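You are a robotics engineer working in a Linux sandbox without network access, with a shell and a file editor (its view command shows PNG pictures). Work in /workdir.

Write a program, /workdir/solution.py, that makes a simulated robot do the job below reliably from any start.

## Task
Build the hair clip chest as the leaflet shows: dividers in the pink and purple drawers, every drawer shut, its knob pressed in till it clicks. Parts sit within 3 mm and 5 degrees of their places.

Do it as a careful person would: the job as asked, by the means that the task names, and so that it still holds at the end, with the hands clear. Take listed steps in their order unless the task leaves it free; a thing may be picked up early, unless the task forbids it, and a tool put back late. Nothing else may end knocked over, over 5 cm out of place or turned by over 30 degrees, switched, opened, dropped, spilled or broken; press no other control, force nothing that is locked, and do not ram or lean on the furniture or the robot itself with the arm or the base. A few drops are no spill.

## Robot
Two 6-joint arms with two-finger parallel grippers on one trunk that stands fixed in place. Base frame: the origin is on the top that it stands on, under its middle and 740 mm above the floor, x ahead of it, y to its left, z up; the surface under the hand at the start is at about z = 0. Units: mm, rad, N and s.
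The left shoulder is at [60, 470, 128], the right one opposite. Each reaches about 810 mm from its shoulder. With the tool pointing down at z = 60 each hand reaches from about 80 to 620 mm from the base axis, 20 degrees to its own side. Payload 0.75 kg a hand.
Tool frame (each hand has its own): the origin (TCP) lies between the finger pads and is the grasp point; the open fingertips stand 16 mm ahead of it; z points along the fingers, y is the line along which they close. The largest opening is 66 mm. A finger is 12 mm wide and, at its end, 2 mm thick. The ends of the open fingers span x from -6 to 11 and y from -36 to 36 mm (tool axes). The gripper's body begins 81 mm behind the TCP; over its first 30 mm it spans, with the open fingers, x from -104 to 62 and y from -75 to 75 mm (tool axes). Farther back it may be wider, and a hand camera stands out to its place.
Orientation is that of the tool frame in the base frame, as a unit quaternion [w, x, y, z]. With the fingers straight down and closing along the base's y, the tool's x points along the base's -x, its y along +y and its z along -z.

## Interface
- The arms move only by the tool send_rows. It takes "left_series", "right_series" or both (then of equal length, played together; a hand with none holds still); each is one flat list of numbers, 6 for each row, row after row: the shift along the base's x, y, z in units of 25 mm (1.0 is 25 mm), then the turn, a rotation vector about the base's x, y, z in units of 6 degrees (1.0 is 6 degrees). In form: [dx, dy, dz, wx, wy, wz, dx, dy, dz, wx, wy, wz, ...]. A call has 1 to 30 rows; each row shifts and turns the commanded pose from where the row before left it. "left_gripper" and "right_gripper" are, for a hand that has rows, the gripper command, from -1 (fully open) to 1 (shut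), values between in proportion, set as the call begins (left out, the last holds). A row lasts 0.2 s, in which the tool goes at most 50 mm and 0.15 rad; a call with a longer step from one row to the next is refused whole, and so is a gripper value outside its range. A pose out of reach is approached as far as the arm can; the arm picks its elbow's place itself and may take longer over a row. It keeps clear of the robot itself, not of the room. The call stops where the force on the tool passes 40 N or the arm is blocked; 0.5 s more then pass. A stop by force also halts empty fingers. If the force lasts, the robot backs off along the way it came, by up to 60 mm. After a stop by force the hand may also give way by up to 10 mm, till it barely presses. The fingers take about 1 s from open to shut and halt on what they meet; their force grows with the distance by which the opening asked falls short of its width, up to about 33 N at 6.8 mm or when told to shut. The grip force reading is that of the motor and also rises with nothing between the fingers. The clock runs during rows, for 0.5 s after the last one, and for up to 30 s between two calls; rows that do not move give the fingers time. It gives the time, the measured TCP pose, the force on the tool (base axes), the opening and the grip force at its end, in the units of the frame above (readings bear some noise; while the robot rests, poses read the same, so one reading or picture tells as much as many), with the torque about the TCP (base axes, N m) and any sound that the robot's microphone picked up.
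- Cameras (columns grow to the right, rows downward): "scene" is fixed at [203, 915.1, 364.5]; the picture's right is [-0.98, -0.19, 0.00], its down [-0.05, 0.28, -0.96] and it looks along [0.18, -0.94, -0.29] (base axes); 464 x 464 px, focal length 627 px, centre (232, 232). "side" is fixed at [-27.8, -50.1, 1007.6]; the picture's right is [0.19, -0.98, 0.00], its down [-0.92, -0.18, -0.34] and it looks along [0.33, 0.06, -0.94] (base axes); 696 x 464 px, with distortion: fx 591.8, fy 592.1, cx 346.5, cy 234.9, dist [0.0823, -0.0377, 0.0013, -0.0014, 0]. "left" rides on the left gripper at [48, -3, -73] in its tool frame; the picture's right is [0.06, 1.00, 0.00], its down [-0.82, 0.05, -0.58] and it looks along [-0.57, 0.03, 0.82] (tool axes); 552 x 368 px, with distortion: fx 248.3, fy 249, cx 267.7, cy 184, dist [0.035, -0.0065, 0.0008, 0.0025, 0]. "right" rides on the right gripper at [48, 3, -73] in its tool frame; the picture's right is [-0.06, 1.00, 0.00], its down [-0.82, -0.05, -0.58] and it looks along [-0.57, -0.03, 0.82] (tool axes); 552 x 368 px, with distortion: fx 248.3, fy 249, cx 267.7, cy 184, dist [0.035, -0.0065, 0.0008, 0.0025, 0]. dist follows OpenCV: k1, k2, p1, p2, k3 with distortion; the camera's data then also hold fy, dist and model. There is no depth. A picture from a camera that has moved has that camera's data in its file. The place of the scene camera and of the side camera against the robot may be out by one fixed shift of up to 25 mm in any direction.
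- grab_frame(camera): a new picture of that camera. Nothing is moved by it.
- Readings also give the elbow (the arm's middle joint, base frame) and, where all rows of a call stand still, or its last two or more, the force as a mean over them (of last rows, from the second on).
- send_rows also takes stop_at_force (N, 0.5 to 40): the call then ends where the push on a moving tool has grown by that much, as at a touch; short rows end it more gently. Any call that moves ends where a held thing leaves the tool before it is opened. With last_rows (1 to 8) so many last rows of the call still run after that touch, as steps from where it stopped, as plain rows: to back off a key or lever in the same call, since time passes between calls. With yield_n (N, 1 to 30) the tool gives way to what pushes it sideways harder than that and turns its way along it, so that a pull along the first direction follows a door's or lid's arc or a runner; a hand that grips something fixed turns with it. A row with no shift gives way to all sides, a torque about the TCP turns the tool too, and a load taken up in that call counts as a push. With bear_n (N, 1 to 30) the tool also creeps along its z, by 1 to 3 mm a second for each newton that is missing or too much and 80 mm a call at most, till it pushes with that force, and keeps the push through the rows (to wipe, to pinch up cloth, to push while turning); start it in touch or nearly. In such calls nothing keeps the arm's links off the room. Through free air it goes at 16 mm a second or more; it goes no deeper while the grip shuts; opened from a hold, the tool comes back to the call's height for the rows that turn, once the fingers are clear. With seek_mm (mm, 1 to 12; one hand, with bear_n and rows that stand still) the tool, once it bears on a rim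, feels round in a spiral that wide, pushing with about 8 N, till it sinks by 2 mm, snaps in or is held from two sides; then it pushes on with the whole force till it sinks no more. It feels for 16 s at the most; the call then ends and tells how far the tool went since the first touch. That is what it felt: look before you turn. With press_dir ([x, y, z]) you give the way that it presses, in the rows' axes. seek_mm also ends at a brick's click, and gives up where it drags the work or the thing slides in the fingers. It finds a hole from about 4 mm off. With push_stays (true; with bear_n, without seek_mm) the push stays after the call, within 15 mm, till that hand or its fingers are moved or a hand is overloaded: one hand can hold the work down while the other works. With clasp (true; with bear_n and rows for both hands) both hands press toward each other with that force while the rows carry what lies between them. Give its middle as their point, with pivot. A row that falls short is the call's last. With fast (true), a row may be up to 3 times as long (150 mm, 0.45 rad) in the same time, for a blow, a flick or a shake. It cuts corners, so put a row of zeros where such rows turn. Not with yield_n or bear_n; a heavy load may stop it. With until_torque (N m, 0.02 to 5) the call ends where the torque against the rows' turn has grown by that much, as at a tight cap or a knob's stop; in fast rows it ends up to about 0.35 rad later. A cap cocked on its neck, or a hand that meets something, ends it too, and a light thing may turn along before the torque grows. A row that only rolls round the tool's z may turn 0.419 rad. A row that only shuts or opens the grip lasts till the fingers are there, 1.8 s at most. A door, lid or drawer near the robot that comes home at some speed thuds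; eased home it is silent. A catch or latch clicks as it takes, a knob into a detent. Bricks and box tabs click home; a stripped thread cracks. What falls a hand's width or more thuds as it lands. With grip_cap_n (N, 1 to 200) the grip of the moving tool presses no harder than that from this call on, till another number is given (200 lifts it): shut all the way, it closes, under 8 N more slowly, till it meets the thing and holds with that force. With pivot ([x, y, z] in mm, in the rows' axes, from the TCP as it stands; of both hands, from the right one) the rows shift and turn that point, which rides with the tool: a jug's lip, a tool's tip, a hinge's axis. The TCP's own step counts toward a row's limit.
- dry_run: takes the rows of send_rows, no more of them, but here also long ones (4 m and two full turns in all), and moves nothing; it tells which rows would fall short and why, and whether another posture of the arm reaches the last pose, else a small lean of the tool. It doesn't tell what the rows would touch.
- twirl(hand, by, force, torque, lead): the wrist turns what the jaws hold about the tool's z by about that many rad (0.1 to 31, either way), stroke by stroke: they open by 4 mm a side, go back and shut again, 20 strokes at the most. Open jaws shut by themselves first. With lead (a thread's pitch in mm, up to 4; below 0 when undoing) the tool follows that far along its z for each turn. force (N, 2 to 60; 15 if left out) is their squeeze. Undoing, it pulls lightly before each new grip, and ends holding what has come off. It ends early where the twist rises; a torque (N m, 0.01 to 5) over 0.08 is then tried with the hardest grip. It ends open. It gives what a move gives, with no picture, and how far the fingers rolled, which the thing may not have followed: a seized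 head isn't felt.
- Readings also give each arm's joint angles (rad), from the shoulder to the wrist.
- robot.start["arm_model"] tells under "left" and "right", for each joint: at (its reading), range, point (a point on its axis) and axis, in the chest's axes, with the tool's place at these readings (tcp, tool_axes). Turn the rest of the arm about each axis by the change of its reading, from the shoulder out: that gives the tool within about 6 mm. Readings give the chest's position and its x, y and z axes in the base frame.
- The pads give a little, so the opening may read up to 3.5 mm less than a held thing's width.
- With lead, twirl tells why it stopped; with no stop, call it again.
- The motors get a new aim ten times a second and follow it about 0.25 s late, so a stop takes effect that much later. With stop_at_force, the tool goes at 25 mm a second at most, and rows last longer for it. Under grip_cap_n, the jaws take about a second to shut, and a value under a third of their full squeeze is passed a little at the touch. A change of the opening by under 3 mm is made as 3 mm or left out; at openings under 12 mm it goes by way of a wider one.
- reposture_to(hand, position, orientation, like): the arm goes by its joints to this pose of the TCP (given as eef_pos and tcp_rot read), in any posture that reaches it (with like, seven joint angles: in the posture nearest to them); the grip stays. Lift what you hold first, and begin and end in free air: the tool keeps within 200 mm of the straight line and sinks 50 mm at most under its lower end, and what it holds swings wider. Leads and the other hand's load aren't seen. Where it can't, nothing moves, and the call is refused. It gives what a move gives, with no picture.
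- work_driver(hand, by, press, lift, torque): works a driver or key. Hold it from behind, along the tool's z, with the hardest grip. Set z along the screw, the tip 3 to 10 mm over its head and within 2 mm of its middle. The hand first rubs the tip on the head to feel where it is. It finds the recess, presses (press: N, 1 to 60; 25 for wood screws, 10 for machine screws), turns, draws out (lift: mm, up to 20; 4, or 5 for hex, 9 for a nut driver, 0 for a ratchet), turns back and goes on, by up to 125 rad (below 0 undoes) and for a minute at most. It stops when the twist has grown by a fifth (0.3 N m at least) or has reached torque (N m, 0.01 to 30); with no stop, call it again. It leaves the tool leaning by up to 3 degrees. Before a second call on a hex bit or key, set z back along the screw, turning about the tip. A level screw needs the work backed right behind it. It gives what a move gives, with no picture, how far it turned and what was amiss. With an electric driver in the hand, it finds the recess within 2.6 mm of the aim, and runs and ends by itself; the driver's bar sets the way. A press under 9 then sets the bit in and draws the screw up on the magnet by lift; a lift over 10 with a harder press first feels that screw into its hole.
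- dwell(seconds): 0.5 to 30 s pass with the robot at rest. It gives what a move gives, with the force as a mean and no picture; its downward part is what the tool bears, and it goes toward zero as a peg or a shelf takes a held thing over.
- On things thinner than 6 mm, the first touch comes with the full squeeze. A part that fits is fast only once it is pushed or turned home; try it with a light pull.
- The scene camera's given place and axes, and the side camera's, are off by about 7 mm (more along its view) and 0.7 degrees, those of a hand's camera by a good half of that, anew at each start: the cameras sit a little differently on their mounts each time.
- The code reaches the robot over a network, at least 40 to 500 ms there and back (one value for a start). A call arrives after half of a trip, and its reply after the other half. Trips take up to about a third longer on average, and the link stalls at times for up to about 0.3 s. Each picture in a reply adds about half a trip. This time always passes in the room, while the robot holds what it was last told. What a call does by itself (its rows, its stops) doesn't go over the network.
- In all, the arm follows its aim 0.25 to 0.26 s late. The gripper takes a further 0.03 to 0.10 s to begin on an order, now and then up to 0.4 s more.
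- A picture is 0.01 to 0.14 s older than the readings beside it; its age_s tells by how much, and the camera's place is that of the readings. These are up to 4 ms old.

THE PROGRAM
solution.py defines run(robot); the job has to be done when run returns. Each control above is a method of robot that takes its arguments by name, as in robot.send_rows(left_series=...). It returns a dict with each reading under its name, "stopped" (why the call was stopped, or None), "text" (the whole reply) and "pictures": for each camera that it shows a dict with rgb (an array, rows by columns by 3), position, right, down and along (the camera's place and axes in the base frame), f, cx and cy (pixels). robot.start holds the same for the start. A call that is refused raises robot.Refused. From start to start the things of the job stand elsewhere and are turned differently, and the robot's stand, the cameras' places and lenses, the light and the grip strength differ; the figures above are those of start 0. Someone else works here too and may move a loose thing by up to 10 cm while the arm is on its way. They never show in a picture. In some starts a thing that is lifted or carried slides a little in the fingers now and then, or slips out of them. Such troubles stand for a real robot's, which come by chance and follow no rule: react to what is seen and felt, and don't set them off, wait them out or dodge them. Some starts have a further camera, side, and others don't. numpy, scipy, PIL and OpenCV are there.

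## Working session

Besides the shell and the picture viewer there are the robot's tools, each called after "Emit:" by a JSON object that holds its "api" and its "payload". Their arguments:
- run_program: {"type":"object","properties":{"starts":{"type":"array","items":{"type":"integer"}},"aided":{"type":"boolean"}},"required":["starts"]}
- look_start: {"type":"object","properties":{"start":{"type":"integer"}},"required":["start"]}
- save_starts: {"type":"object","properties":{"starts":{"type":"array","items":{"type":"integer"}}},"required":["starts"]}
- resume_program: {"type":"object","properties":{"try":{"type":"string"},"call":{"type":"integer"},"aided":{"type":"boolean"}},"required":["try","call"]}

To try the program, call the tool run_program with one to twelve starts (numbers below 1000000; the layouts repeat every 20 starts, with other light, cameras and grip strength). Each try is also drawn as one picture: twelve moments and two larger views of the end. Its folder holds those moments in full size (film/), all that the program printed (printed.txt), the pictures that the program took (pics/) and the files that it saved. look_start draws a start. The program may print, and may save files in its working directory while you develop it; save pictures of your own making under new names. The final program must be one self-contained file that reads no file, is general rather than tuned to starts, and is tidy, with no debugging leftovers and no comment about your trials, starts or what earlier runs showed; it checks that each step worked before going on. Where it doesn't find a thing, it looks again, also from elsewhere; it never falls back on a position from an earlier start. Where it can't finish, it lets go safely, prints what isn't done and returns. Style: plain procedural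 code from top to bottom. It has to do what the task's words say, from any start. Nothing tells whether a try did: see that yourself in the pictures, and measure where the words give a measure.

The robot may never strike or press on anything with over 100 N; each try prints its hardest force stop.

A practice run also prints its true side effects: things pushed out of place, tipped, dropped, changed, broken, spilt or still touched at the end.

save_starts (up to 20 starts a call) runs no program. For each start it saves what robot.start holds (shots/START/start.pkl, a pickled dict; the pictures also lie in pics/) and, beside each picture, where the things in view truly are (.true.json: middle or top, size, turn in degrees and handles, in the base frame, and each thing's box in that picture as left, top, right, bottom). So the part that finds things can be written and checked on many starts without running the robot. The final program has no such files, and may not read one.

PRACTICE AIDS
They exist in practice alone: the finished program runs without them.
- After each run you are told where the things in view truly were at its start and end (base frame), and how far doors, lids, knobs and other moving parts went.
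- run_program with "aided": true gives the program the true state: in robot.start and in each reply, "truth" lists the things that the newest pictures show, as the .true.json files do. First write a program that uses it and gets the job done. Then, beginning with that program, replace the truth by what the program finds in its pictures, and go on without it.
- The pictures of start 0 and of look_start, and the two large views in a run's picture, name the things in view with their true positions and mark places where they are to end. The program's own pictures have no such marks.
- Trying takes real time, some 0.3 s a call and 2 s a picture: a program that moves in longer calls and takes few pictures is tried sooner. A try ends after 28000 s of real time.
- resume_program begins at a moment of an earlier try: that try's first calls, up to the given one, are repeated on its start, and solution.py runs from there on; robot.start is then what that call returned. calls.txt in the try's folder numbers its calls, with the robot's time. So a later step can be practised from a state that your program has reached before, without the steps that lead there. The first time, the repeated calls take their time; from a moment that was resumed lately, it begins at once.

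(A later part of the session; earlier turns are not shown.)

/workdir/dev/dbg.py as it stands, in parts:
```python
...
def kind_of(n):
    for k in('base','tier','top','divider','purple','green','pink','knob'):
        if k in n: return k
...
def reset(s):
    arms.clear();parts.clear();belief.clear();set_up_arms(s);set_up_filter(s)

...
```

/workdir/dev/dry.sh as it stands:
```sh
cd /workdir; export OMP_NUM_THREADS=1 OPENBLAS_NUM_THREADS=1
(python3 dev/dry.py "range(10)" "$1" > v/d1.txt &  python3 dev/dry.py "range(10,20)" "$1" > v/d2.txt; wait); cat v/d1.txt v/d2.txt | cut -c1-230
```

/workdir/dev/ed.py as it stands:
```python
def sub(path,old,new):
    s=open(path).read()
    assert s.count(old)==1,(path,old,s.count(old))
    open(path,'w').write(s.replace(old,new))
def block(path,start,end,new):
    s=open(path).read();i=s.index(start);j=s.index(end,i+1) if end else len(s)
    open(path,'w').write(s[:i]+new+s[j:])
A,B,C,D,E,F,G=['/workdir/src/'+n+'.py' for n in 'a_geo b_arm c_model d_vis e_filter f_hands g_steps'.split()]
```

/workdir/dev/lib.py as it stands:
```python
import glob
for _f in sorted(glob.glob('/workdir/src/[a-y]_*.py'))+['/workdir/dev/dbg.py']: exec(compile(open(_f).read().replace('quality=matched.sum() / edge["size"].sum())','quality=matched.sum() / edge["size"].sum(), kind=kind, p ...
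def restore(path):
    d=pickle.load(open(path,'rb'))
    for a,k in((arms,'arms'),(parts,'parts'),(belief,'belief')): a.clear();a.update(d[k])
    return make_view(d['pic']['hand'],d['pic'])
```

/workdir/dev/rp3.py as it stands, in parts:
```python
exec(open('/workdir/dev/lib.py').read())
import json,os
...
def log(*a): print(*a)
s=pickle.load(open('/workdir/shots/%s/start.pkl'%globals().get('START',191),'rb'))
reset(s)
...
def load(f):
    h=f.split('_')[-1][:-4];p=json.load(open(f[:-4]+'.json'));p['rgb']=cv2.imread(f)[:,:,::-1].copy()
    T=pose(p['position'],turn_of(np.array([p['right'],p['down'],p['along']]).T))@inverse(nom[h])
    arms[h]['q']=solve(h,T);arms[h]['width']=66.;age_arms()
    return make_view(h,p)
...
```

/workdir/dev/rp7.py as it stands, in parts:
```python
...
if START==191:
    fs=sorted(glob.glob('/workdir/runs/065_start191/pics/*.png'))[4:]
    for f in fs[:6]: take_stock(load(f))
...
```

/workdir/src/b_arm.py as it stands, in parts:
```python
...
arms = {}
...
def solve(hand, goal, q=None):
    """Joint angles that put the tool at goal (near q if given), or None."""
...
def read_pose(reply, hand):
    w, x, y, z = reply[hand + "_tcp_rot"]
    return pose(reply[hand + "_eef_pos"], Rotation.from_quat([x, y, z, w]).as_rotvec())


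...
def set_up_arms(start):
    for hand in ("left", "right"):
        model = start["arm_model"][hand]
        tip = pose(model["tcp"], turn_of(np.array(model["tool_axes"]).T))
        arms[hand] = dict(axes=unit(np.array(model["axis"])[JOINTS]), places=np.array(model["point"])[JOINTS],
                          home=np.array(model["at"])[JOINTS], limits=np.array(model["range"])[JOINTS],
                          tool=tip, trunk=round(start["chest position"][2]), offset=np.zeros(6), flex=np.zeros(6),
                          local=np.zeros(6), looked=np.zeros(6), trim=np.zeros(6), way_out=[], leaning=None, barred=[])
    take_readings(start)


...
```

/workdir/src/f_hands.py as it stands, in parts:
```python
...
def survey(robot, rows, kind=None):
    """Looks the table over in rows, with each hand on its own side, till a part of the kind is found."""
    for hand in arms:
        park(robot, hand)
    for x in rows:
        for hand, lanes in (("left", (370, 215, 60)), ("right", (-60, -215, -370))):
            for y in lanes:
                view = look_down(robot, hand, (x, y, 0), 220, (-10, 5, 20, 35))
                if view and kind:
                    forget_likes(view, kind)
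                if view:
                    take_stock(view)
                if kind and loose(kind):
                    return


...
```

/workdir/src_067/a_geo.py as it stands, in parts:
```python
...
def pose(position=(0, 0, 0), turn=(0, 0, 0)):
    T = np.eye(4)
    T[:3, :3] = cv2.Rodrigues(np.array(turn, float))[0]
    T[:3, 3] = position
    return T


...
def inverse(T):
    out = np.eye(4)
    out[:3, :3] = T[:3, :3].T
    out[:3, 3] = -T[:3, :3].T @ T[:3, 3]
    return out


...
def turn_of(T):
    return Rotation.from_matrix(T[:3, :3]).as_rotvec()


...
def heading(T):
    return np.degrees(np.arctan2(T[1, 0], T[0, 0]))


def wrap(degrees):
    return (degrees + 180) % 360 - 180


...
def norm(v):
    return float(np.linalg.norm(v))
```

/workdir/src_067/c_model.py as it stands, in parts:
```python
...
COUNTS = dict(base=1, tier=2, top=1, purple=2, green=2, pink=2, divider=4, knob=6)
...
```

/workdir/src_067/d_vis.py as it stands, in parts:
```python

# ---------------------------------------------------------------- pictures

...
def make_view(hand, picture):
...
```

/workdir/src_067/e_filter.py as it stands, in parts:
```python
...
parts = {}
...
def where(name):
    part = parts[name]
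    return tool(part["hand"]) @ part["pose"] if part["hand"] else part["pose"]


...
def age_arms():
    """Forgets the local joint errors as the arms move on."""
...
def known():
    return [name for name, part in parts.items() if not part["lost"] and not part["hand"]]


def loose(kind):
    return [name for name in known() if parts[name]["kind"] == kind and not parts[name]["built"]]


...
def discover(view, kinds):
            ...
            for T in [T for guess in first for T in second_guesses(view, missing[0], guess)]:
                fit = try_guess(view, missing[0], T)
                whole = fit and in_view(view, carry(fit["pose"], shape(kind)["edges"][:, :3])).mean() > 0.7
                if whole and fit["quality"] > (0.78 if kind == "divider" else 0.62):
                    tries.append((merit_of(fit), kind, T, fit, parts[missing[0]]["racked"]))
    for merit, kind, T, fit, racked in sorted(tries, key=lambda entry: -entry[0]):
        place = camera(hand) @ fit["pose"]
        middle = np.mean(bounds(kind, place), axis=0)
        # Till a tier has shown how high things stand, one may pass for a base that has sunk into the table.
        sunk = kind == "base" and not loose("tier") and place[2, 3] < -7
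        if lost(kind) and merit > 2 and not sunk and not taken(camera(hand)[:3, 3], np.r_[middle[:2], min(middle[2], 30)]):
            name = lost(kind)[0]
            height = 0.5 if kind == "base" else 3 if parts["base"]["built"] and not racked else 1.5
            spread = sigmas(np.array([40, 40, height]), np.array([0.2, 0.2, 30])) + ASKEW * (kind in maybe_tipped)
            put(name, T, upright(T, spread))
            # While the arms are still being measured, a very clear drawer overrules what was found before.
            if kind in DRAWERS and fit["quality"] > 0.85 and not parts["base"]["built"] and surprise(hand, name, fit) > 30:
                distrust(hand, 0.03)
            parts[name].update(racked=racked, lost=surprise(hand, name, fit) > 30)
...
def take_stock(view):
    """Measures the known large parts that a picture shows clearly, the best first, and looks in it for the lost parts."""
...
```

View /workdir/v/a.jpg

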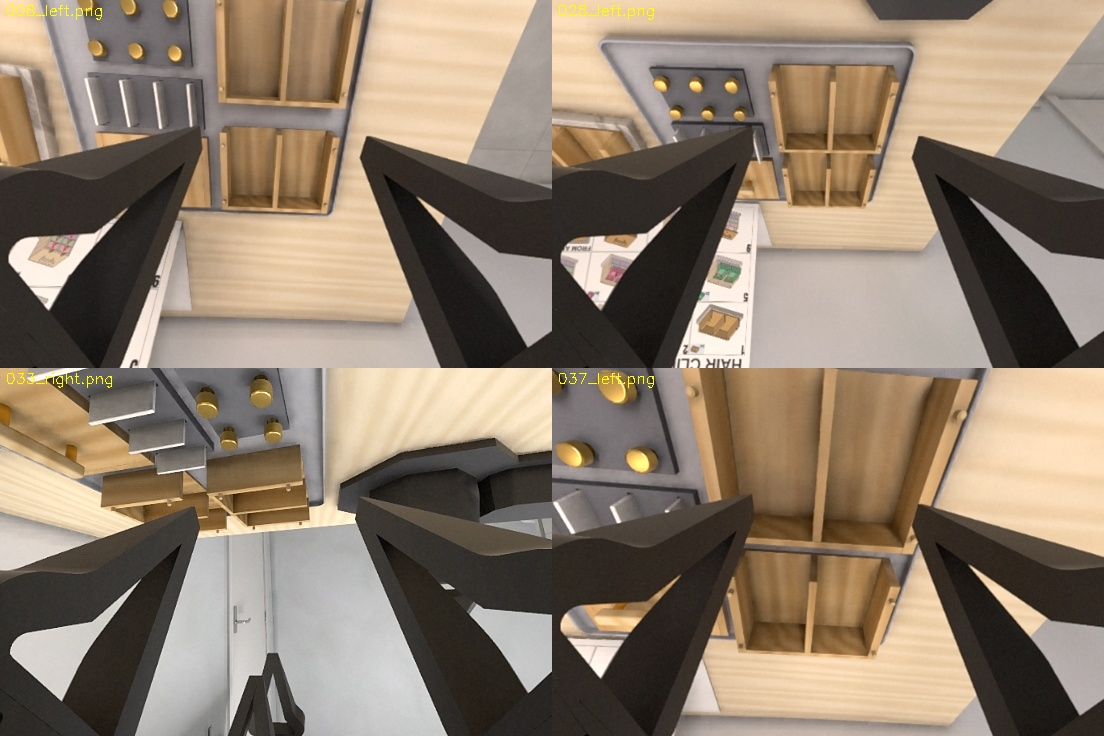

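```bash
cd /workdir && rm -rf src_071 && cp -r src src_071 && python3 - <<'E'
exec(open('dev/ed.py').read())
sub(F,'''    """Looks the table over in rows, with each hand on its own side, till a part of the kind is found."""
''','''    """Looks the table over in rows, with each hand on its own side, till a part of the kind is found.

    The drawers' side comes first. They show how high things stand, which tells the wooden parts apart.
    """
''')
sub(F,'''(("left", (370, 215, 60)), ("right", (-60, -215, -370)))''','''(("right", (-370, -215, -60)), ("left", (60, 215, 370)))''')
sub(E,'''        # Till a tier has shown how high things stand, one may pass for a base that has sunk into the table.
        sunk = kind == "base" and not loose("tier") and place[2, 3] < -7
''','''        # A tier may pass for a base that has sunk into the table.
        sunk = kind == "base" and "tier" in kinds and place[2, 3] < -7
''')
E
cat > dev/bench.py <<'E'
import os,sys
os.environ['OMP_NUM_THREADS']=os.environ['OPENBLAS_NUM_THREADS']='1'
exec(open('/workdir/dev/lib.py').read().replace('/workdir/src/','/workdir/%s/'%sys.argv[1]))
import json
cv2.setNumThreads(1)
log=note=lambda *a:None
def replay(d,seed,new):
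    n=d.split('start')[1];s=pickle.load(open('/workdir/shots/%s/start.pkl'%n,'rb'))
    for st in (strays,maybe_tipped,shapes): st.clear()
    reset(s);nom={}
    for h in arms:
        p=s['pictures'][h];nom[h]=inverse(read_pose(s,h))@pose(p['position'],turn_of(np.array([p['right'],p['down'],p['along']]).T))
        if seed: arms[h]['offset']=np.random.default_rng(seed+int(n)*7+len(h)).normal(0,.015,6)
    fs=[f for f in sorted(glob.glob(d+'/pics/*.png')) if '/000_' not in f][:6]
    for f in fs[::-1] if new else fs:
        h=f.split('_')[-1][:-4];p=json.load(open(f[:-4]+'.json'));p['rgb']=cv2.imread(f)[:,:,::-1].copy()
        arms[h]['q']=solve(h,pose(p['position'],turn_of(np.array([p['right'],p['down'],p['along']]).T))@inverse(nom[h]));arms[h]['width']=66.;age_arms()
        take_stock(make_view(h,p))
    truth=[t for f in glob.glob('/workdir/shots/%s/pics/*.true.json'%n) for t in json.load(open(f))['things']]
    bad=[];worst=0
    for name in known():
        k=parts[name]['kind']
        if k in('knob','divider'): continue
        c=[t for t in truth if kind_of(t['name'])==k]
        if not c: continue
        t=min(c,key=lambda t:norm(np.array(t['centre'][:2])-where(name)[:2,3]));e=norm(np.array(t['centre'][:2])-where(name)[:2,3])
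        if e>25: bad.append('WRONG %s %s'%(name,where(name)[:3,3].round()))
        else:
            worst=max(worst,e)
            if k!='top' and abs(wrap(heading(where(name))-t['yaw']))>20: bad.append('flip '+name)
    return ''.join(str(len(loose(k))) for k in COUNTS)+' e%.0f '%worst+' '.join(bad)
for d in sys.argv[4:]:
    print(os.path.basename(d),[replay('/workdir/'+d,int(seed),sys.argv[2]=='new') for seed in sys.argv[3].split(',')],flush=True)
E
L="runs/065_start191 runs/067_start211 runs/071_start211 runs/071_start231 runs/059_start171 runs/059_start162"
(timeout 570 python3 dev/bench.py src_071 old 0,1,2 $L > /tmp/old.txt 2>&1 &  timeout 570 python3 dev/bench.py src new 0,1,2 $L > /tmp/new.txt 2>&1; wait); echo OLD; cat /tmp/old.txt; echo NEW; cat /tmp/new.txt
```

```text
OLD
065_start191 ['02122246 e7 WRONG tier 2 [342.  30.  17.]', '02122246 e7 WRONG tier 2 [342.  30.  16.]', '02122246 e7 WRONG tier 2 [342.  29.  16.]']
067_start211 ['11122246 e8 WRONG top [259. 383.  11.]', '12122246 e7 ', '11122246 e8 WRONG top [259. 384.  10.]']
071_start211 ['11122246 e8 ', '11122246 e8 ', '12122246 e8 flip tier 2']
071_start231 ['11122246 e8 ', '11122246 e8 ', '11122246 e8 ']
059_start171 ['12122246 e7 flip tier 2', '12122246 e8 flip tier 2', '12122246 e8 ']
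059_start162 ['12122246 e4 ', '12122246 e4 ', '11122246 e8 WRONG top [300. 381.   7.]']
NEW
065_start191 ['11122246 e10 ', '11122246 e8 ', '11122246 e8 ']
067_start211 ['12122246 e7 flip purple 1', '12122246 e7 flip purple 1', '12122246 e15 flip purple 1']
071_start211 ['11122246 e7 flip purple 1', '11122246 e7 flip purple 1', '11122245 e8 flip purple 1']
071_start231 ['11122246 e8 flip purple 1', '11122246 e10 flip purple 1', '11122246 e9 flip purple 1']
059_start171 ['12122246 e8 flip purple 1', '12122246 e10 flip purple 1', '12122246 e7 flip purple 1']
059_start162 ['12122246 e9 ', '12122246 e9 ', '12122246 e13 ']
```

```bash
cd /workdir && ls && ls runs | tail -40 && diff -r src src_071; cmp solution.py final_071.py && echo same; cat dev/bench.py
```

```text
__pycache__
all_truth.txt
dev
final_047.py
final_059.py
final_065.py
final_066.py
final_071.py
pics
runs
shots
solution.py
src
src_029
src_037
src_041
src_042
src_046
src_047
src_057
src_059
src_063
src_065
src_067
src_071
start0
v
064_start184
064_start189
065_start190
065_start191
065_start192
065_start193
065_start194
065_start195
065_start196
065_start197
065_start198
065_start199
065_start200
065_start201
067_start191
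067_start202
067_start203
067_start204
067_start205
067_start206
067_start207
067_start208
067_start209
067_start211
067_start222
067_start224
069_start209
070_start209
071_start209
071_start211
071_start225
071_start226
071_start227
071_start228
071_start229
071_start230
071_start231
071_start232
071_start233
071_start234
diff -r src/e_filter.py src_071/e_filter.py
365,366c365,366
<         # A tier may pass for a base that has sunk into the table.
<         sunk = kind == "base" and "tier" in kinds and place[2, 3] < -7
---
>         # Till a tier has shown how high things stand, one may pass for a base that has sunk into the table.
>         sunk = kind == "base" and not loose("tier") and place[2, 3] < -7
diff -r src/f_hands.py src_071/f_hands.py
120,123c120
<     """Looks the table over in rows, with each hand on its own side, till a part of the kind is found.
< 
<     The drawers' side comes first. They show how high things stand, which tells the wooden parts apart.
<     """
---
>     """Looks the table over in rows, with each hand on its own side, till a part of the kind is found."""
127c124
<         for hand, lanes in (("right", (-370, -215, -60)), ("left", (60, 215, 370))):
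---
>         for hand, lanes in (("left", (370, 215, 60)), ("right", (-60, -215, -370))):
same
import os,sys
os.environ['OMP_NUM_THREADS']=os.environ['OPENBLAS_NUM_THREADS']='1'
exec(open('/workdir/dev/lib.py').read().replace('/workdir/src/','/workdir/%s/'%sys.argv[1]))
import json
cv2.setNumThreads(1)
log=note=lambda *a:None
def replay(d,seed,new):
    n=d.split('start')[1];s=pickle.load(open('/workdir/shots/%s/start.pkl'%n,'rb'))
    for st in (strays,maybe_tipped,shapes): st.clear()
    reset(s);nom={}
    for h in arms:
        p=s['pictures'][h];nom[h]=inverse(read_pose(s,h))@pose(p['position'],turn_of(np.array([p['right'],p['down'],p['along']]).T))
        if seed: arms[h]['offset']=np.random.default_rng(seed+int(n)*7+len(h)).normal(0,.015,6)
    fs=[f for f in sorted(glob.glob(d+'/pics/*.png')) if '/000_' not in f][:6]
    for f in fs[::-1] if new else fs:
        h=f.split('_')[-1][:-4];p=json.load(open(f[:-4]+'.json'));p['rgb']=cv2.imread(f)[:,:,::-1].copy()
        arms[h]['q']=solve(h,pose(p['position'],turn_of(np.array([p['right'],p['down'],p['along']]).T))@inverse(nom[h]));arms[h]['width']=66.;age_arms()
        take_stock(make_view(h,p))
    truth=[t for f in glob.glob('/workdir/shots/%s/pics/*.true.json'%n) for t in json.load(open(f))['things']]
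    bad=[];worst=0
    for name in known():
        k=parts[name]['kind']
        if k in('knob','divider'): continue
        c=[t for t in truth if kind_of(t['name'])==k]
        if not c: continue
        t=min(c,key=lambda t:norm(np.array(t['centre'][:2])-where(name)[:2,3]));e=norm(np.array(t['centre'][:2])-where(name)[:2,3])
        if e>25: bad.append('WRONG %s %s'%(name,where(name)[:3,3].round()))
        else:
            worst=max(worst,e)
            if k!='top' and abs(wrap(heading(where(name))-t['yaw']))>20: bad.append('flip '+name)
    return ''.join(str(len(loose(k))) for k in COUNTS)+' e%.0f '%worst+' '.join(bad)
for d in sys.argv[4:]:
    print(os.path.basename(d),[replay('/workdir/'+d,int(seed),sys.argv[2]=='new') for seed in sys.argv[3].split(',')],flush=True)
```

```bash
cd /workdir && (python3 dev/bench.py src new 0,1 $(ls -d runs/065_* runs/067_start20[2-7] | grep -v 191) > v/bench_a.txt 2>&1 &) ; python3 dev/bench.py src new 0,1 runs/067_start20[89] runs/067_start22* runs/071_start22* runs/071_start23[0234] > v/bench_b.txt 2>&1; cat v/bench_a.txt v/bench_b.txt
```

```text
Still running in the background as job /tmp/bash_jobs.1000/4040cd194d38 (pid 24236).
```

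```bash
cd /workdir && wc -l src/* && sed -n 95,215p src/f_hands.py
```

```text
   87 src/a_geo.py
  296 src/b_arm.py
  105 src/c_model.py
  295 src/d_vis.py
  395 src/e_filter.py
  488 src/f_hands.py
  480 src/g_steps.py
 2146 total

SURVEY_ROWS = (318, 200, 430)


def look_down(robot, hand, point, distance, leans=(0, 15, 30, 45)):
    """A picture from above with the point clear of the fingers, or None if the arm can't get there."""
    options = [(G @ shift(0.325 * distance - 17, 0, -distance), cost + 0.3 * (turn != 0)) for turn in (0, 40, -40, 80, -80)
               for G, cost in grasps((0, 0, 0), (turn,), leans)]
    costs = [np.inf if cramped(pose(point) @ G, None) else cost + strain(hand, pose(point) @ G) for G, cost in options]
    if min(costs) == np.inf:
        return None
    make_way(robot, hand, point)
    travel(robot, hand, pose(point) @ options[int(np.argmin(costs))][0])
    set_grip(robot, hand, 66)
    return look(robot, hand)


def forget_likes(view, kind):
    """Has the picture's loose parts of this kind's colour made out anew, as a missing part may have passed for one."""
    for name in known():
        part = parts[name]
        part["lost"] = COLOUR[part["kind"]] == COLOUR[kind] and not part["built"] and share_in_view(view, name) > 0.7


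def survey(robot, rows, kind=None):
    """Looks the table over in rows, with each hand on its own side, till a part of the kind is found.

    The drawers' side comes first. They show how high things stand, which tells the wooden parts apart.
    """
    for hand in arms:
        park(robot, hand)
    for x in rows:
        for hand, lanes in (("right", (-370, -215, -60)), ("left", (60, 215, 370))):
            for y in lanes:
                view = look_down(robot, hand, (x, y, 0), 220, (-10, 5, 20, 35))
                if view and kind:
                    forget_likes(view, kind)
                if view:
                    take_stock(view)
                if kind and loose(kind):
                    return


def look_for(robot, hand, kind, point, distance):
    """Looks at a point, with the other hand if need be. Returns the parts of the kind that it makes out afresh."""
    view = look_down(robot, hand, point, distance) or look_down(robot, other_hand(hand), point, distance)
    if not view:
        return []
    for name in loose(kind):
        parts[name]["lost"] = share_in_view(view, name) > 0.7 and not sight(view, name, (0,))
    others = loose(kind)
    discover(view, [kind])
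    return [name for name in loose(kind) if name not in others]


def find(robot, hand, kind):
    """A loose part of the kind, freshly made out from close above. One that has strayed comes first."""
    for tries in range(6):
        seen = []
        if kind in strays:
            spot = strays.pop(kind)
            for ahead in (0, -90, 70):
                seen = seen or look_for(robot, hand, kind, spot + ahead * X, 240)
        if not loose(kind):
            survey(robot, SURVEY_ROWS, kind)
        if loose(kind):
            name = min(seen or loose(kind), key=lambda name: norm(where(name)[:2, 3] - (250, 0)))
            spot = np.mean(bounds(kind, where(name)), axis=0)
            lose(name)
            seen = look_for(robot, hand, kind, spot, max(130, 2.1 * norm(shape(kind)["high"][:2])) * (1 + 0.1 * tries))
            if seen:
                del strays[kind]
                return min(seen, key=lambda other: norm(where(other)[:3, 3] - spot))
        elif tries:
            break
        suspect(kind)
    raise Trouble("no loose " + kind + " part is to be seen")


def sight_all(robot, hand, *names):
    """Takes a picture and measures the parts in it. Returns those that did not show."""
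    view = look(robot, hand)
    return [name for name in names if not sight(view, name)]


def must_see(robot, hand, *names):
    """Measures the parts, if need be again from higher up. A loose one that does not show counts as lost."""
    unseen = sight_all(robot, hand, *names)
    if unseen:
        move(robot, hand, shift(z=15) @ tool(hand), pace=8)
        unseen = sight_all(robot, hand, *unseen)
    for name in unseen:
        if not parts[name]["built"] and not parts[name]["hand"]:
            lose(name)
            suspect(parts[name]["kind"])
        raise Trouble(name + " is not where it was")


# ---------------------------------------------------------------- taking and placing

# Per kind: grasps, the width between the pads, and the opening on the way in.
GRIPS = dict(base=(grasps((0, 0, PLINTH + STOREY - 16), (90, -90), (0, 15, -15, 25, -25, 35, -35)), 6, 34),
             tier=(grasps((0, 0, STOREY - 14), (90,), (0, 10, 20, 30, 40)), 6, 30),
             top=(grasps((0, 0, 30), (180,), (-20, -30, -40)), 12, 30),
             divider=(grasps((0, 0, 25), (90,), (0, 10, 20, 30, 40)), 49, 62),
             knob=(grasps((0, 0, 16), (0,), (45, 52)), 15, 25),
             **dict.fromkeys(DRAWERS, (grasps((0, -34, 18), (90,), (0, 10, -10, 20)), 56, 66)))
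# The like for shifting a knob that lies too awkwardly for those.
SPARE_KNOB_GRIP = (grasps((-1, 0, 14), (0,), (90, 70, 110, 52, 128)), 15, 25)
SIDE_STEPS = ((0, 0), (0, 0), (1, 0), (-1, 0), (0, 1), (0, -1), (1, 1), (-1, -1), (1, -1), (-1, 1),
              (2, 0), (-2, 0), (0, 2), (0, -2))


def grip_holds(hand):
    return -3.8 < arms[hand]["width"] - arms[hand]["gripped"] < 1.5


def choose_grasp(hands, name, options, *places):
    """The hand and the grasp that take a part to the places most easily, if need be by another of its like sides."""
    kind, choices = parts[name]["kind"], [(np.inf, None, None, shift())]
    slant = 0.25 if kind == "knob" else 0.35
```

```bash
cd /workdir && sleep 60; cat v/bench_a.txt v/bench_b.txt; pgrep -f bench.py
```

```text
065_start190 ['12122236 e6 ', '12122236 e4 ']
065_start192 ['12122246 e7 ', '12122246 e7 ']
065_start193 ['12122246 e3 ', '12122246 e3 ']
065_start194 ['12122246 e4 ', '12122246 e4 ']
065_start195 ['12122246 e11 ', '12122246 e4 ']
065_start196 ['12122246 e10 flip base', '12122246 e24 flip base']
065_start197 ['12122246 e10 ', '12022246 e6 ']
065_start198 ['12122246 e1 ', '12122246 e9 ']
065_start199 ['12122216 e22 ', '12122216 e23 WRONG base [412.   7.   1.]']
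065_start200 ['12122246 e4 ', '12122246 e4 ']
065_start201 ['12122246 e3 ', '12122246 e3 ']
067_start202 ['12122246 e4 ', '12122246 e5 ']
067_start203 ['02122246 e7 WRONG top [436.   6.   1.]', '02122246 e8 WRONG top [436.   6.   1.]']
067_start204 ['12122246 e2 ', '02122246 e19 WRONG tier 1 [403.  20.   7.]']
067_start205 ['12122246 e11 ', '12122246 e11 ']
067_start206 ['12122246 e2 ', '12122246 e2 ']
067_start207 ['12122236 e5 ', '12122246 e13 ']
067_start208 ['12122246 e8 ', '12122246 e8 ']
067_start209 ['12122226 e14 ', '12122226 e12 ']
067_start222 ['12122246 e5 ', '12122246 e15 ']
067_start224 ['12122216 e12 ', '12122216 e17 ']
071_start225 ['12122246 e11 ', '12122246 e11 ']
071_start226 ['12122246 e2 ', '12122246 e2 ']
071_start227 ['12122226 e6 ', '12122226 e6 ']
071_start228 ['12122226 e7 ', '12122226 e7 ']
071_start229 ['12122246 e10 ', '12122246 e12 ']
071_start230 ['12122246 e5 ', '12122246 e22 ']
071_start232 ['12122246 e7 ', '12122246 e7 ']
071_start233 ['12122246 e3 ', '12122246 e4 ']
071_start234 ['12122246 e22 ', '12122246 e23 ']
```

```bash
cd /workdir && (python3 dev/bench.py src_071 old 0,1 $(ls -d runs/065_* runs/067_start20[2-5] | grep -v 191) > v/bench_c.txt 2>&1 &) ; python3 dev/bench.py src_071 old 0,1 runs/067_start20[6789] runs/067_start22* runs/071_start22* runs/071_start23[0234] > v/bench_d.txt 2>&1; sleep 20; cat v/bench_c.txt v/bench_d.txt
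```

```text
Still running in the background as job /tmp/bash_jobs.1000/0e346840c7cf (pid 24432).
```

```bash
cd /workdir && cat src/e_filter.py
```

```text
# ---------------------------------------------------------------- the filter
# Per arm it keeps 24 numbers: joint offsets, flex under weight, a local joint error, the camera's mount.
# Per part it keeps a pose: in the base frame, or in the tool's axes while a hand holds the part.

parts = {}
belief = {}
strays = {}
maybe_tipped = set()
GOOD_FIT = dict(base=0.5, tier=0.5, top=0.55, purple=0.55, green=0.55, pink=0.55, divider=0.45, knob=0.45)
# How far a part may be off its rest if it has come down on a tray's rim or on another part.
ASKEW = np.diag([0, 0, 6, 0.12, 0.12, 0]) ** 2


def sigmas(along, turn):
    """A covariance from standard deviations along the axes (mm) and about them (degrees)."""
    return np.diag(np.r_[along * np.ones(3), np.radians(turn) * np.ones(3)] ** 2)


def set_up_filter(start):
    for kind, count in COUNTS.items():
        for k in range(count):
            name = kind if count == 1 else "%s %d" % (kind, k + 1)
            parts[name] = dict(kind=kind, slot=48 + 6 * len(parts), pose=np.eye(4), hand=None, carrier=None,
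                               lost=True, racked=False, built=False)
    belief["P"] = np.zeros((48 + 6 * len(parts),) * 2)
    for k, (hand, arm) in enumerate(arms.items()):
        picture = start["pictures"][hand]
        balance_colours(hand, picture)
        arm["slot"] = 24 * k
        block = np.diag(np.r_[[0.04] * 6, [0.0, 0.002, 0.003, 0.02, 0.02, 0.0], [LOCAL_ERROR] * 6, np.zeros(6)] ** 2)
        block[18:, 18:] = find_mount(hand, picture, start)
        belief["P"][24 * k:24 * k + 24, 24 * k:24 * k + 24] = block


def put(name, T, spread, hand=None):
    """Sets a part's pose anew."""
    part, P = parts[name], belief["P"]
    own = slice(part["slot"], part["slot"] + 6)
    P[own], P[:, own] = 0, 0
    P[own, own] = spread
    part.update(pose=T, hand=hand, lost=False)


def loosen(names, spread):
    """Allows that the parts have moved as one, by spread in the axes of the first."""
    G = np.zeros((len(belief["P"]), 6))
    for name in names:
        G[parts[name]["slot"]:parts[name]["slot"] + 6] = adjoint(inverse(where(name)) @ where(names[0]))
    belief["P"] += G @ spread @ G.T


def distrust(hand, angle):
    """Allows that each joint of the arm is off by about this angle more."""
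    offsets = arms[hand]["slot"] + np.arange(6)
    belief["P"][offsets, offsets] += angle ** 2


def attach(name, carrier, place, spread):
    """Sets a part down at a place in the axes of another, and counts it to the chest."""
    put(name, where(carrier) @ place, spread)
    P, A = belief["P"], adjoint(inverse(place))
    own, other = (slice(parts[n]["slot"], parts[n]["slot"] + 6) for n in (name, carrier))
    P[own] = A @ P[other]
    P[:, own] = P[:, other] @ A.T
    P[own, own] += spread
    parts[name].update(built=True, carrier=carrier)


def respin(name, side):
    """Counts a symmetric part as turned to another of its like sides."""
    part, P, A = parts[name], belief["P"], adjoint(inverse(side))
    own = slice(part["slot"], part["slot"] + 6)
    P[own] = A @ P[own]
    P[:, own] = P[:, own] @ A.T
    part["pose"] = part["pose"] @ side


def where(name):
    part = parts[name]
    return tool(part["hand"]) @ part["pose"] if part["hand"] else part["pose"]


def camera(hand):
    return tool(hand) @ arms[hand]["mount"]


def arm_rows(hand, T, with_mount):
    """How the filter's numbers move a frame at T that rides on the hand, in that frame's axes."""
    arm = arms[hand]
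    at, J = jacobian(hand, true_joints(hand))
    J = adjoint(inverse(T) @ at) @ J
    G = np.zeros((6, len(belief["P"])))
    G[:, arm["slot"]:arm["slot"] + 18] = np.c_[J, J * weight_torque(hand, arm["q"]), J]
    if with_mount:
        G[:, arm["slot"] + 18:arm["slot"] + 24] = adjoint(inverse(T) @ at @ arm["mount"])
    return G


def expect(hand, name):
    """The part's pose in the camera's axes, and how the filter's numbers move it."""
    part, T = parts[name], where(name)
    G = -arm_rows(hand, T, True)
    G[:, part["slot"]:part["slot"] + 6] = np.eye(6)
    if part["hand"]:
        G += arm_rows(part["hand"], T, False)
    return inverse(camera(hand)) @ T, G


def absorb(hand, name, fit):
    """Corrects the filter by a fit of the part in the hand's picture."""
    P, A = belief["P"], fit["rows"]
    noise = np.eye(6) + A @ sigmas(0.08, 0.06) @ A.T
    done = np.zeros(len(P))
    for _ in range(3):
        T, G = expect(hand, name)
        H = A @ G
        gain = np.linalg.solve(H @ P @ H.T + noise, H @ P).T
        step = gain @ (fit["miss"] - A @ step_to(fit["pose"], T) + H @ done) - done
        done += step
        for arm in arms.values():
            own = step[arm["slot"]:arm["slot"] + 24]
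            arm.update(offset=arm["offset"] + own[:6], flex=arm["flex"] + own[6:12], local=arm["local"] + own[12:18],
                       mount=nudge(arm["mount"], own[18:]))
        for part in parts.values():
            part["pose"] = nudge(part["pose"], step[part["slot"]:part["slot"] + 6])
    P -= gain @ H @ P
    belief["P"] = (P + P.T) / 2


def surprise(hand, name, fit, extra=0):
    """The squared distance, in standard deviations, between a fit and what the filter expected."""
    T, G = expect(hand, name)
    A = fit["rows"]
    miss = fit["miss"] - A @ step_to(fit["pose"], T)
    return miss @ np.linalg.solve(np.eye(6) + A @ (G @ belief["P"] @ G.T + sigmas(0.12, 0.1) + extra) @ A.T, miss)


def age_arms():
    """Forgets the local joint errors as the arms move on."""
    P = belief["P"]
    for hand, arm in arms.items():
        own, kept = slice(arm["slot"] + 12, arm["slot"] + 18), local_share(hand, arm["q"])
        P[own] *= kept
        P[:, own] *= kept
        P[own, own] += np.eye(6) * (1 - kept ** 2) * LOCAL_ERROR ** 2
        arm.update(local=arm["local"] * kept, looked=arm["q"])


def look(robot, hand):
    picture = robot.grab_frame(camera=hand)["pictures"][hand]
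    age_arms()
    return make_view(hand, picture)


def blockers_of(hand, name, T):
    """The other known parts that may hide a part at T from the hand's camera, in the camera's axes."""
    to_camera = inverse(camera(hand))
    found = [("rack", T)] if parts[name]["racked"] else []
    for other, part in parts.items():
        if other != name and not part["lost"]:
            place = to_camera @ where(other)
            share = np.clip(place[:3, 3] @ T[:3, 3] / (T[:3, 3] @ T[:3, 3]), 0, 1)
            if norm(place[:3, 3] - share * T[:3, 3]) < 160:
                found.append((part["kind"], place))
    return found


def measure(view, name, extra=0):
    """Fits a known part where the filter expects it, give or take extra. Returns the fit, or None."""
    hand = view["hand"]
    T, G = expect(hand, name)
    spread = 2 * G @ belief["P"] @ G.T + sigmas(0.3, 0.3) + extra
    return fit_part(view, parts[name]["kind"], T, spread, blockers_of(hand, name, T))


def upright(T, spread):
    """A spread given in the base's axes, in those of T."""
    A = np.kron(np.eye(2), T[:3, :3].T)
    return A @ spread @ A.T


def play(name, slack):
    """The spread of a part that has moved by about slack: between the pads, in its seat or on the table."""
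    part = parts[name]
    if part["hand"]:
        A = adjoint(inverse(part["pose"]) @ pose(PAD))
        return A @ sigmas(np.array([0.6, 0.1, 0.6]) * slack, np.array([0.6, 2.0, 0.3]) * slack) @ A.T
    if part["built"] and COLOUR[part["kind"]] != "wood":
        return sigmas(slack * (Y if part["kind"] in DRAWERS else Z), 0)
    return upright(where(name), sigmas(slack * (X + Y), 0.6 * slack * Z))


def moves_with(name):
    """The part and those that go along when it moves."""
    whole = parts[name]["built"] and COLOUR[parts[name]["kind"]] == "wood"
    return [name] + [other for other, part in parts.items()
                     if other != name and part["built"] and (whole or part["carrier"] == name)]


def sight(view, name, slacks=(0, 3, 9)):
    """Measures a part and corrects the filter, allowing that it moved if it must have. Tells whether it showed."""
    hand, part = view["hand"], parts[name]
    slides = part["built"] and part["kind"] in DRAWERS
    own = sigmas(0.35, 0.3) + play(name, 10 * slides)
    surely_there = part["built"] or (part["hand"] is not None and part["kind"] != "knob")
    best, merit = None, GOOD_FIT[part["kind"]] - 0.08 * surely_there
    for slack in slacks:
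        fit = measure(view, name, play(name, slack))
        note(view, name, slack, fit)
        shows = fit and fit["support"] > (3 if part["kind"] == "knob" else 8)
        if shows and surprise(hand, name, fit, own + play(name, slack + 1)) < 30:
            doubt = (0.2 if part["built"] else 0.12) * (surprise(hand, name, fit, own) > 30)
            if fit["quality"] - doubt > merit:
                best, merit = fit, fit["quality"] - doubt
        if merit > GOOD_FIT[part["kind"]] + 0.1 and (slack or not slides):
            break
    if best and surprise(hand, name, best) > 22:
        loosen([name], sigmas(0.35, 0.3))
        slack = next((slack for slack in (0.5, 1, 2, 4, 8) if surprise(hand, name, best, play(name, slack)) < 15), 16)
        loosen(moves_with(name), play(name, 2 * slack))
        log('    moved', name, slack)
    if best:
        absorb(hand, name, best)
    return best is not None


# ---------------------------------------------------------------- finding parts

def known():
    return [name for name, part in parts.items() if not part["lost"] and not part["hand"]]


def loose(kind):
    return [name for name in known() if parts[name]["kind"] == kind and not parts[name]["built"]]


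def lost(kind):
    return [name for name, part in parts.items() if part["kind"] == kind and part["lost"]]


def lose(name):
    """Counts a part as lost, and keeps in mind where it was last."""
    strays[parts[name]["kind"]] = where(name)[:3, 3] * (X + Y)
    put(name, where(name), sigmas(3, 3))
    parts[name].update(lost=True, built=False, carrier=None)


def suspect(kind):
    """Has drawers, tiers or the top looked for also askew, and drawers tipped over, from now on."""
    if kind in (*DRAWERS, "tier", "top"):
        maybe_tipped.add(kind)


def bounds(kind, T):
    """The least and the greatest corner of the box round a part at T."""
    form = shape(kind)
    middle, half = carry(T, (form["low"] + form["high"]) / 2), np.abs(T[:3, :3]) @ (form["high"] - form["low"]) / 2
    return middle - half, middle + half


def taken(eye, point):
    """Whether a known part stands at the point, or a part of the chest hides it from the eye."""
    for name in known():
        form, into = shape(parts[name]["kind"]), inverse(where(name))
        box, p = np.c_[form["low"] - 5, form["high"] + 5].reshape(1, 6), carry(into, [point])
        if inside(box, p)[0] or (parts[name]["built"] and hidden(box, carry(into, eye), p)[0]):
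            return True
    return False


def guesses(view, kind, rest, count):
    """Poses, from the rest pose shifted and turned on the table, where the picture has the part's colour and outline."""
    rng = np.random.default_rng(0)
    tint = colour_mask(view, "ridge" if kind == "divider" else COLOUR[kind])
    rows, columns = np.nonzero(tint > 0.7)
    if len(rows) < 12:
        return []
    low, high = bounds("tier", shift(z=PLINTH) @ rest) if kind == "base" else bounds(kind, rest)
    high[2] -= dict(base=0, top=28).get(kind, 0)
    level_seen = high[2] if kind == "divider" else (low[2] + high[2]) / 2
    eye, some = camera(view["hand"]), rng.integers(len(rows), size=15000)
    d = rays(view, np.c_[columns[some], rows[some]]) @ eye[:3, :3].T
    spots = eye[:3, 3] + d * ((level_seen - eye[2, 3]) / np.minimum(d[:, 2], -1e-3))[:, None]
    spots = spots[(spots[:, 0] > 70) & (spots[:, 0] < 545) & (np.abs(spots[:, 1]) < 600)]
    if not len(spots):
        return []
    yaws = rng.uniform(0, np.pi, len(spots))
    ring = np.array([(x, y) for x in (-1, -0.5, 0, 0.5, 1) for y in (-1, -0.5, 0, 0.5, 1) if max(abs(x), abs(y)) == 1])
    soft = blur(np.where(view["free"], tint, 0.4), 1.0 if kind in ("divider", "knob") else 2.0)

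    def tint_at(flat, z):
        x = spots[:, :1] + np.outer(np.cos(yaws), flat[:, 0]) - np.outer(np.sin(yaws), flat[:, 1])
        y = spots[:, 1:2] + np.outer(np.sin(yaws), flat[:, 0]) + np.outer(np.cos(yaws), flat[:, 1])
        points = carry(inverse(eye), np.stack([x, y, 0 * x + z], -1))
        return np.where(in_view(view, points), sample(soft, project(view, points)), 0.4)

    half = (high - low)[:2] / 2
    within, around = ring * np.maximum(half - 4, 0), ring * (half + 6)
    score = (tint_at(within, high[2]) + tint_at(within, level_seen)).mean(1) / 2
    outside = np.minimum(tint_at(around, high[2]), tint_at(around, low[2]))
    score -= outside.max(1) if kind == "divider" else outside.mean(1)
    if kind == "knob":
        flips = range(0, 360, 30 if rest[2, 2] < 0.9 else 360)
    else:
        flips = (0,) if kind in ("top", "divider") else (0, 180)
    found = []
    while len(found) < count * len(flips) and score.max() > 0.25:
        k = score.argmax()
        if not taken(eye[:3, 3], spots[k] - 2 * Z):
            centred = shift(*-(low + high)[:2] / 2, -level_seen) @ rest
            found += [pose(spots[k]) @ spin(Z, np.degrees(yaws[k]) + flip) @ centred for flip in flips]
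        close = np.linalg.norm(spots - spots[k], axis=1) < max(14, 0.6 * half.min())
        score[close & ((np.abs(np.sin(yaws - yaws[k])) < 0.5) | (kind == "knob"))] = -1
    return found


def merit_of(fit):
    """The edges that a fit explains, less those that it misses."""
    return fit["support"] * (1 - 0.8 * (1 / fit["quality"] - 1)) if fit and fit["quality"] > 0.1 else -np.inf


def try_guess(view, name, T):
    """Fits a lost part near the guess T, which holds in the picture but leaves the distance and the tilt open."""
    put(name, T, np.zeros((6, 6)))
    parts[name].update(lost=True, racked=parts[name]["kind"] in ("divider", "knob") and T[2, 2] > 0.9)
    seen, G = expect(view["hand"], name)
    doubt = np.diag(upright(inverse(T), G @ belief["P"] @ G.T))
    ray = np.r_[(T[:3, 3] - camera(view["hand"])[:3, 3]), 0, 0, 0]
    spread = sigmas(np.array([3, 3, 1]), np.array([0, 0, 8])) + np.diag(np.r_[0, 0, 0, doubt[3:5] + 2e-5, 0])
    spread += np.outer(ray, ray) * (doubt[2] + 4) / ray[2] ** 2 + ASKEW * (parts[name]["kind"] in maybe_tipped)
    return fit_part(view, parts[name]["kind"], seen, upright(T, spread), blockers_of(view["hand"], name, seen))


def second_guesses(view, name, T):
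    """Where a first fit from the guess T has the part, set back on its rest along the line of sight; also front to back."""
    fit, eye = try_guess(view, name, T), camera(view["hand"])
    if not fit or fit["quality"] < 0.45:
        return []
    if parts[name]["kind"] in ("divider", "knob"):
        return [T]
    seen = eye @ fit["pose"]
    ray = seen[:3, 3] - eye[:3, 3]
    middle = eye[:3, 3] + ray * (T[2, 3] - eye[2, 3]) / ray[2]
    T = pose(middle) @ spin(Z, heading(seen @ inverse(T))) @ pose(turn=turn_of(T))
    return [T] if parts[name]["kind"] == "top" else [T, T @ spin(Z, 180)]


def discover(view, kinds):
    """Enters the lost parts of these kinds, which share a colour, that the picture shows well."""
    hand, tries = view["hand"], []
    for kind in kinds:
        missing = lost(kind)
        for rest in RESTS[kind] + TIPPED_RESTS * (kind in DRAWERS and kind in maybe_tipped) if missing else []:
            first = guesses(view, kind, rest, len(missing) + 2 + 2 * (kind in ("base", "top", "divider")))
            for T in [T for guess in first for T in second_guesses(view, missing[0], guess)]:
                fit = try_guess(view, missing[0], T)
                whole = fit and in_view(view, carry(fit["pose"], shape(kind)["edges"][:, :3])).mean() > 0.7
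                if whole and fit["quality"] > (0.78 if kind == "divider" else 0.62):
                    tries.append((merit_of(fit), kind, T, fit, parts[missing[0]]["racked"]))
    for merit, kind, T, fit, racked in sorted(tries, key=lambda entry: -entry[0]):
        place = camera(hand) @ fit["pose"]
        middle = np.mean(bounds(kind, place), axis=0)
        # A tier may pass for a base that has sunk into the table.
        sunk = kind == "base" and "tier" in kinds and place[2, 3] < -7
        if lost(kind) and merit > 2 and not sunk and not taken(camera(hand)[:3, 3], np.r_[middle[:2], min(middle[2], 30)]):
            name = lost(kind)[0]
            height = 0.5 if kind == "base" else 3 if parts["base"]["built"] and not racked else 1.5
            spread = sigmas(np.array([40, 40, height]), np.array([0.2, 0.2, 30])) + ASKEW * (kind in maybe_tipped)
            put(name, T, upright(T, spread))
            # While the arms are still being measured, a very clear drawer overrules what was found before.
            if kind in DRAWERS and fit["quality"] > 0.85 and not parts["base"]["built"] and surprise(hand, name, fit) > 30:
                distrust(hand, 0.03)
            parts[name].update(racked=racked, lost=surprise(hand, name, fit) > 30)
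            note(view, name, -1, fit)
            if not parts[name]["lost"]:
                absorb(hand, name, fit)


def share_in_view(view, name):
    return in_view(view, carry(expect(view["hand"], name)[0], shape(parts[name]["kind"])["edges"][:, :3])).mean()


def take_stock(view):
    """Measures the known large parts that a picture shows clearly, the best first, and looks in it for the lost parts."""
    fits = {name: measure(view, name) for name in known() if parts[name]["kind"] not in ("divider", "knob")
            and not parts[name]["built"] and share_in_view(view, name) > 0.7}
    for name in sorted(filter(fits.get, fits), key=lambda name: -fits[name]["quality"]):
        fit = measure(view, name)
        note(view, name, 0, fit)
        if fit and fit["quality"] > 0.8 and surprise(view["hand"], name, fit) < 22:
            absorb(view["hand"], name, fit)
    for kinds in (["purple"], ["green"], ["pink"], ["base", "tier", "top"], ["divider"], ["knob"]):
        discover(view, kinds)
```

```bash
cd /workdir; pgrep -f bench.py; cat v/bench_c.txt v/bench_d.txt
```

```text
065_start190 ['12122236 e9 ', '12122236 e9 ']
065_start192 ['12122246 e6 ', '12122246 e6 ']
065_start193 ['12122246 e3 flip green 1', '12122246 e3 flip green 1']
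065_start194 ['12122246 e4 ', '12122246 e4 ']
065_start195 ['12122246 e4 ', '12122246 e4 ']
065_start196 ['12122246 e10 flip green 1', '12122246 e10 flip green 1']
065_start197 ['12122246 e14 WRONG top [465. 170.   4.]', '12122246 e13 WRONG top [461. 165.   4.]']
065_start198 ['12122246 e2 ', '12122246 e1 ']
065_start199 ['12122216 e8 ', '12122226 e8 ']
065_start200 ['12122246 e4 ', '12122246 e3 ']
065_start201 ['12122246 e3 ', '12122246 e3 ']
067_start202 ['12122246 e4 ', '12122246 e5 ']
067_start203 ['12122246 e6 ', '12122246 e7 ']
067_start204 ['12122246 e2 ', '12122246 e2 ']
067_start205 ['12122246 e11 ', '12122246 e10 ']
067_start206 ['12122246 e3 ', '12122246 e3 ']
067_start207 ['12122246 e6 ', '12122246 e6 ']
067_start208 ['12122246 e8 ', '12122246 e8 ']
067_start209 ['12122216 e10 ', '12122216 e8 ']
067_start222 ['12122246 e5 ', '12122246 e6 ']
067_start224 ['12122226 e3 flip green 2', '12122216 e3 flip green 2']
071_start225 ['12122246 e11 ', '12122246 e11 ']
071_start226 ['12122246 e3 ', '12122246 e3 ']
071_start227 ['12122226 e6 flip pink 2', '12122226 e6 flip pink 2']
071_start228 ['12122226 e7 ', '12122226 e7 ']
071_start229 ['12122246 e8 flip pink 2', '12122246 e9 flip pink 2']
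071_start230 ['12122246 e6 WRONG top [451. 161.   4.]', '12122246 e14 WRONG top [444. 152.   4.]']
071_start232 ['12122246 e6 ', '12122246 e6 ']
071_start233 ['12122246 e4 flip green 2', '12122246 e4 flip green 2']
071_start234 ['12122246 e5 ', '12122246 e5 ']
```

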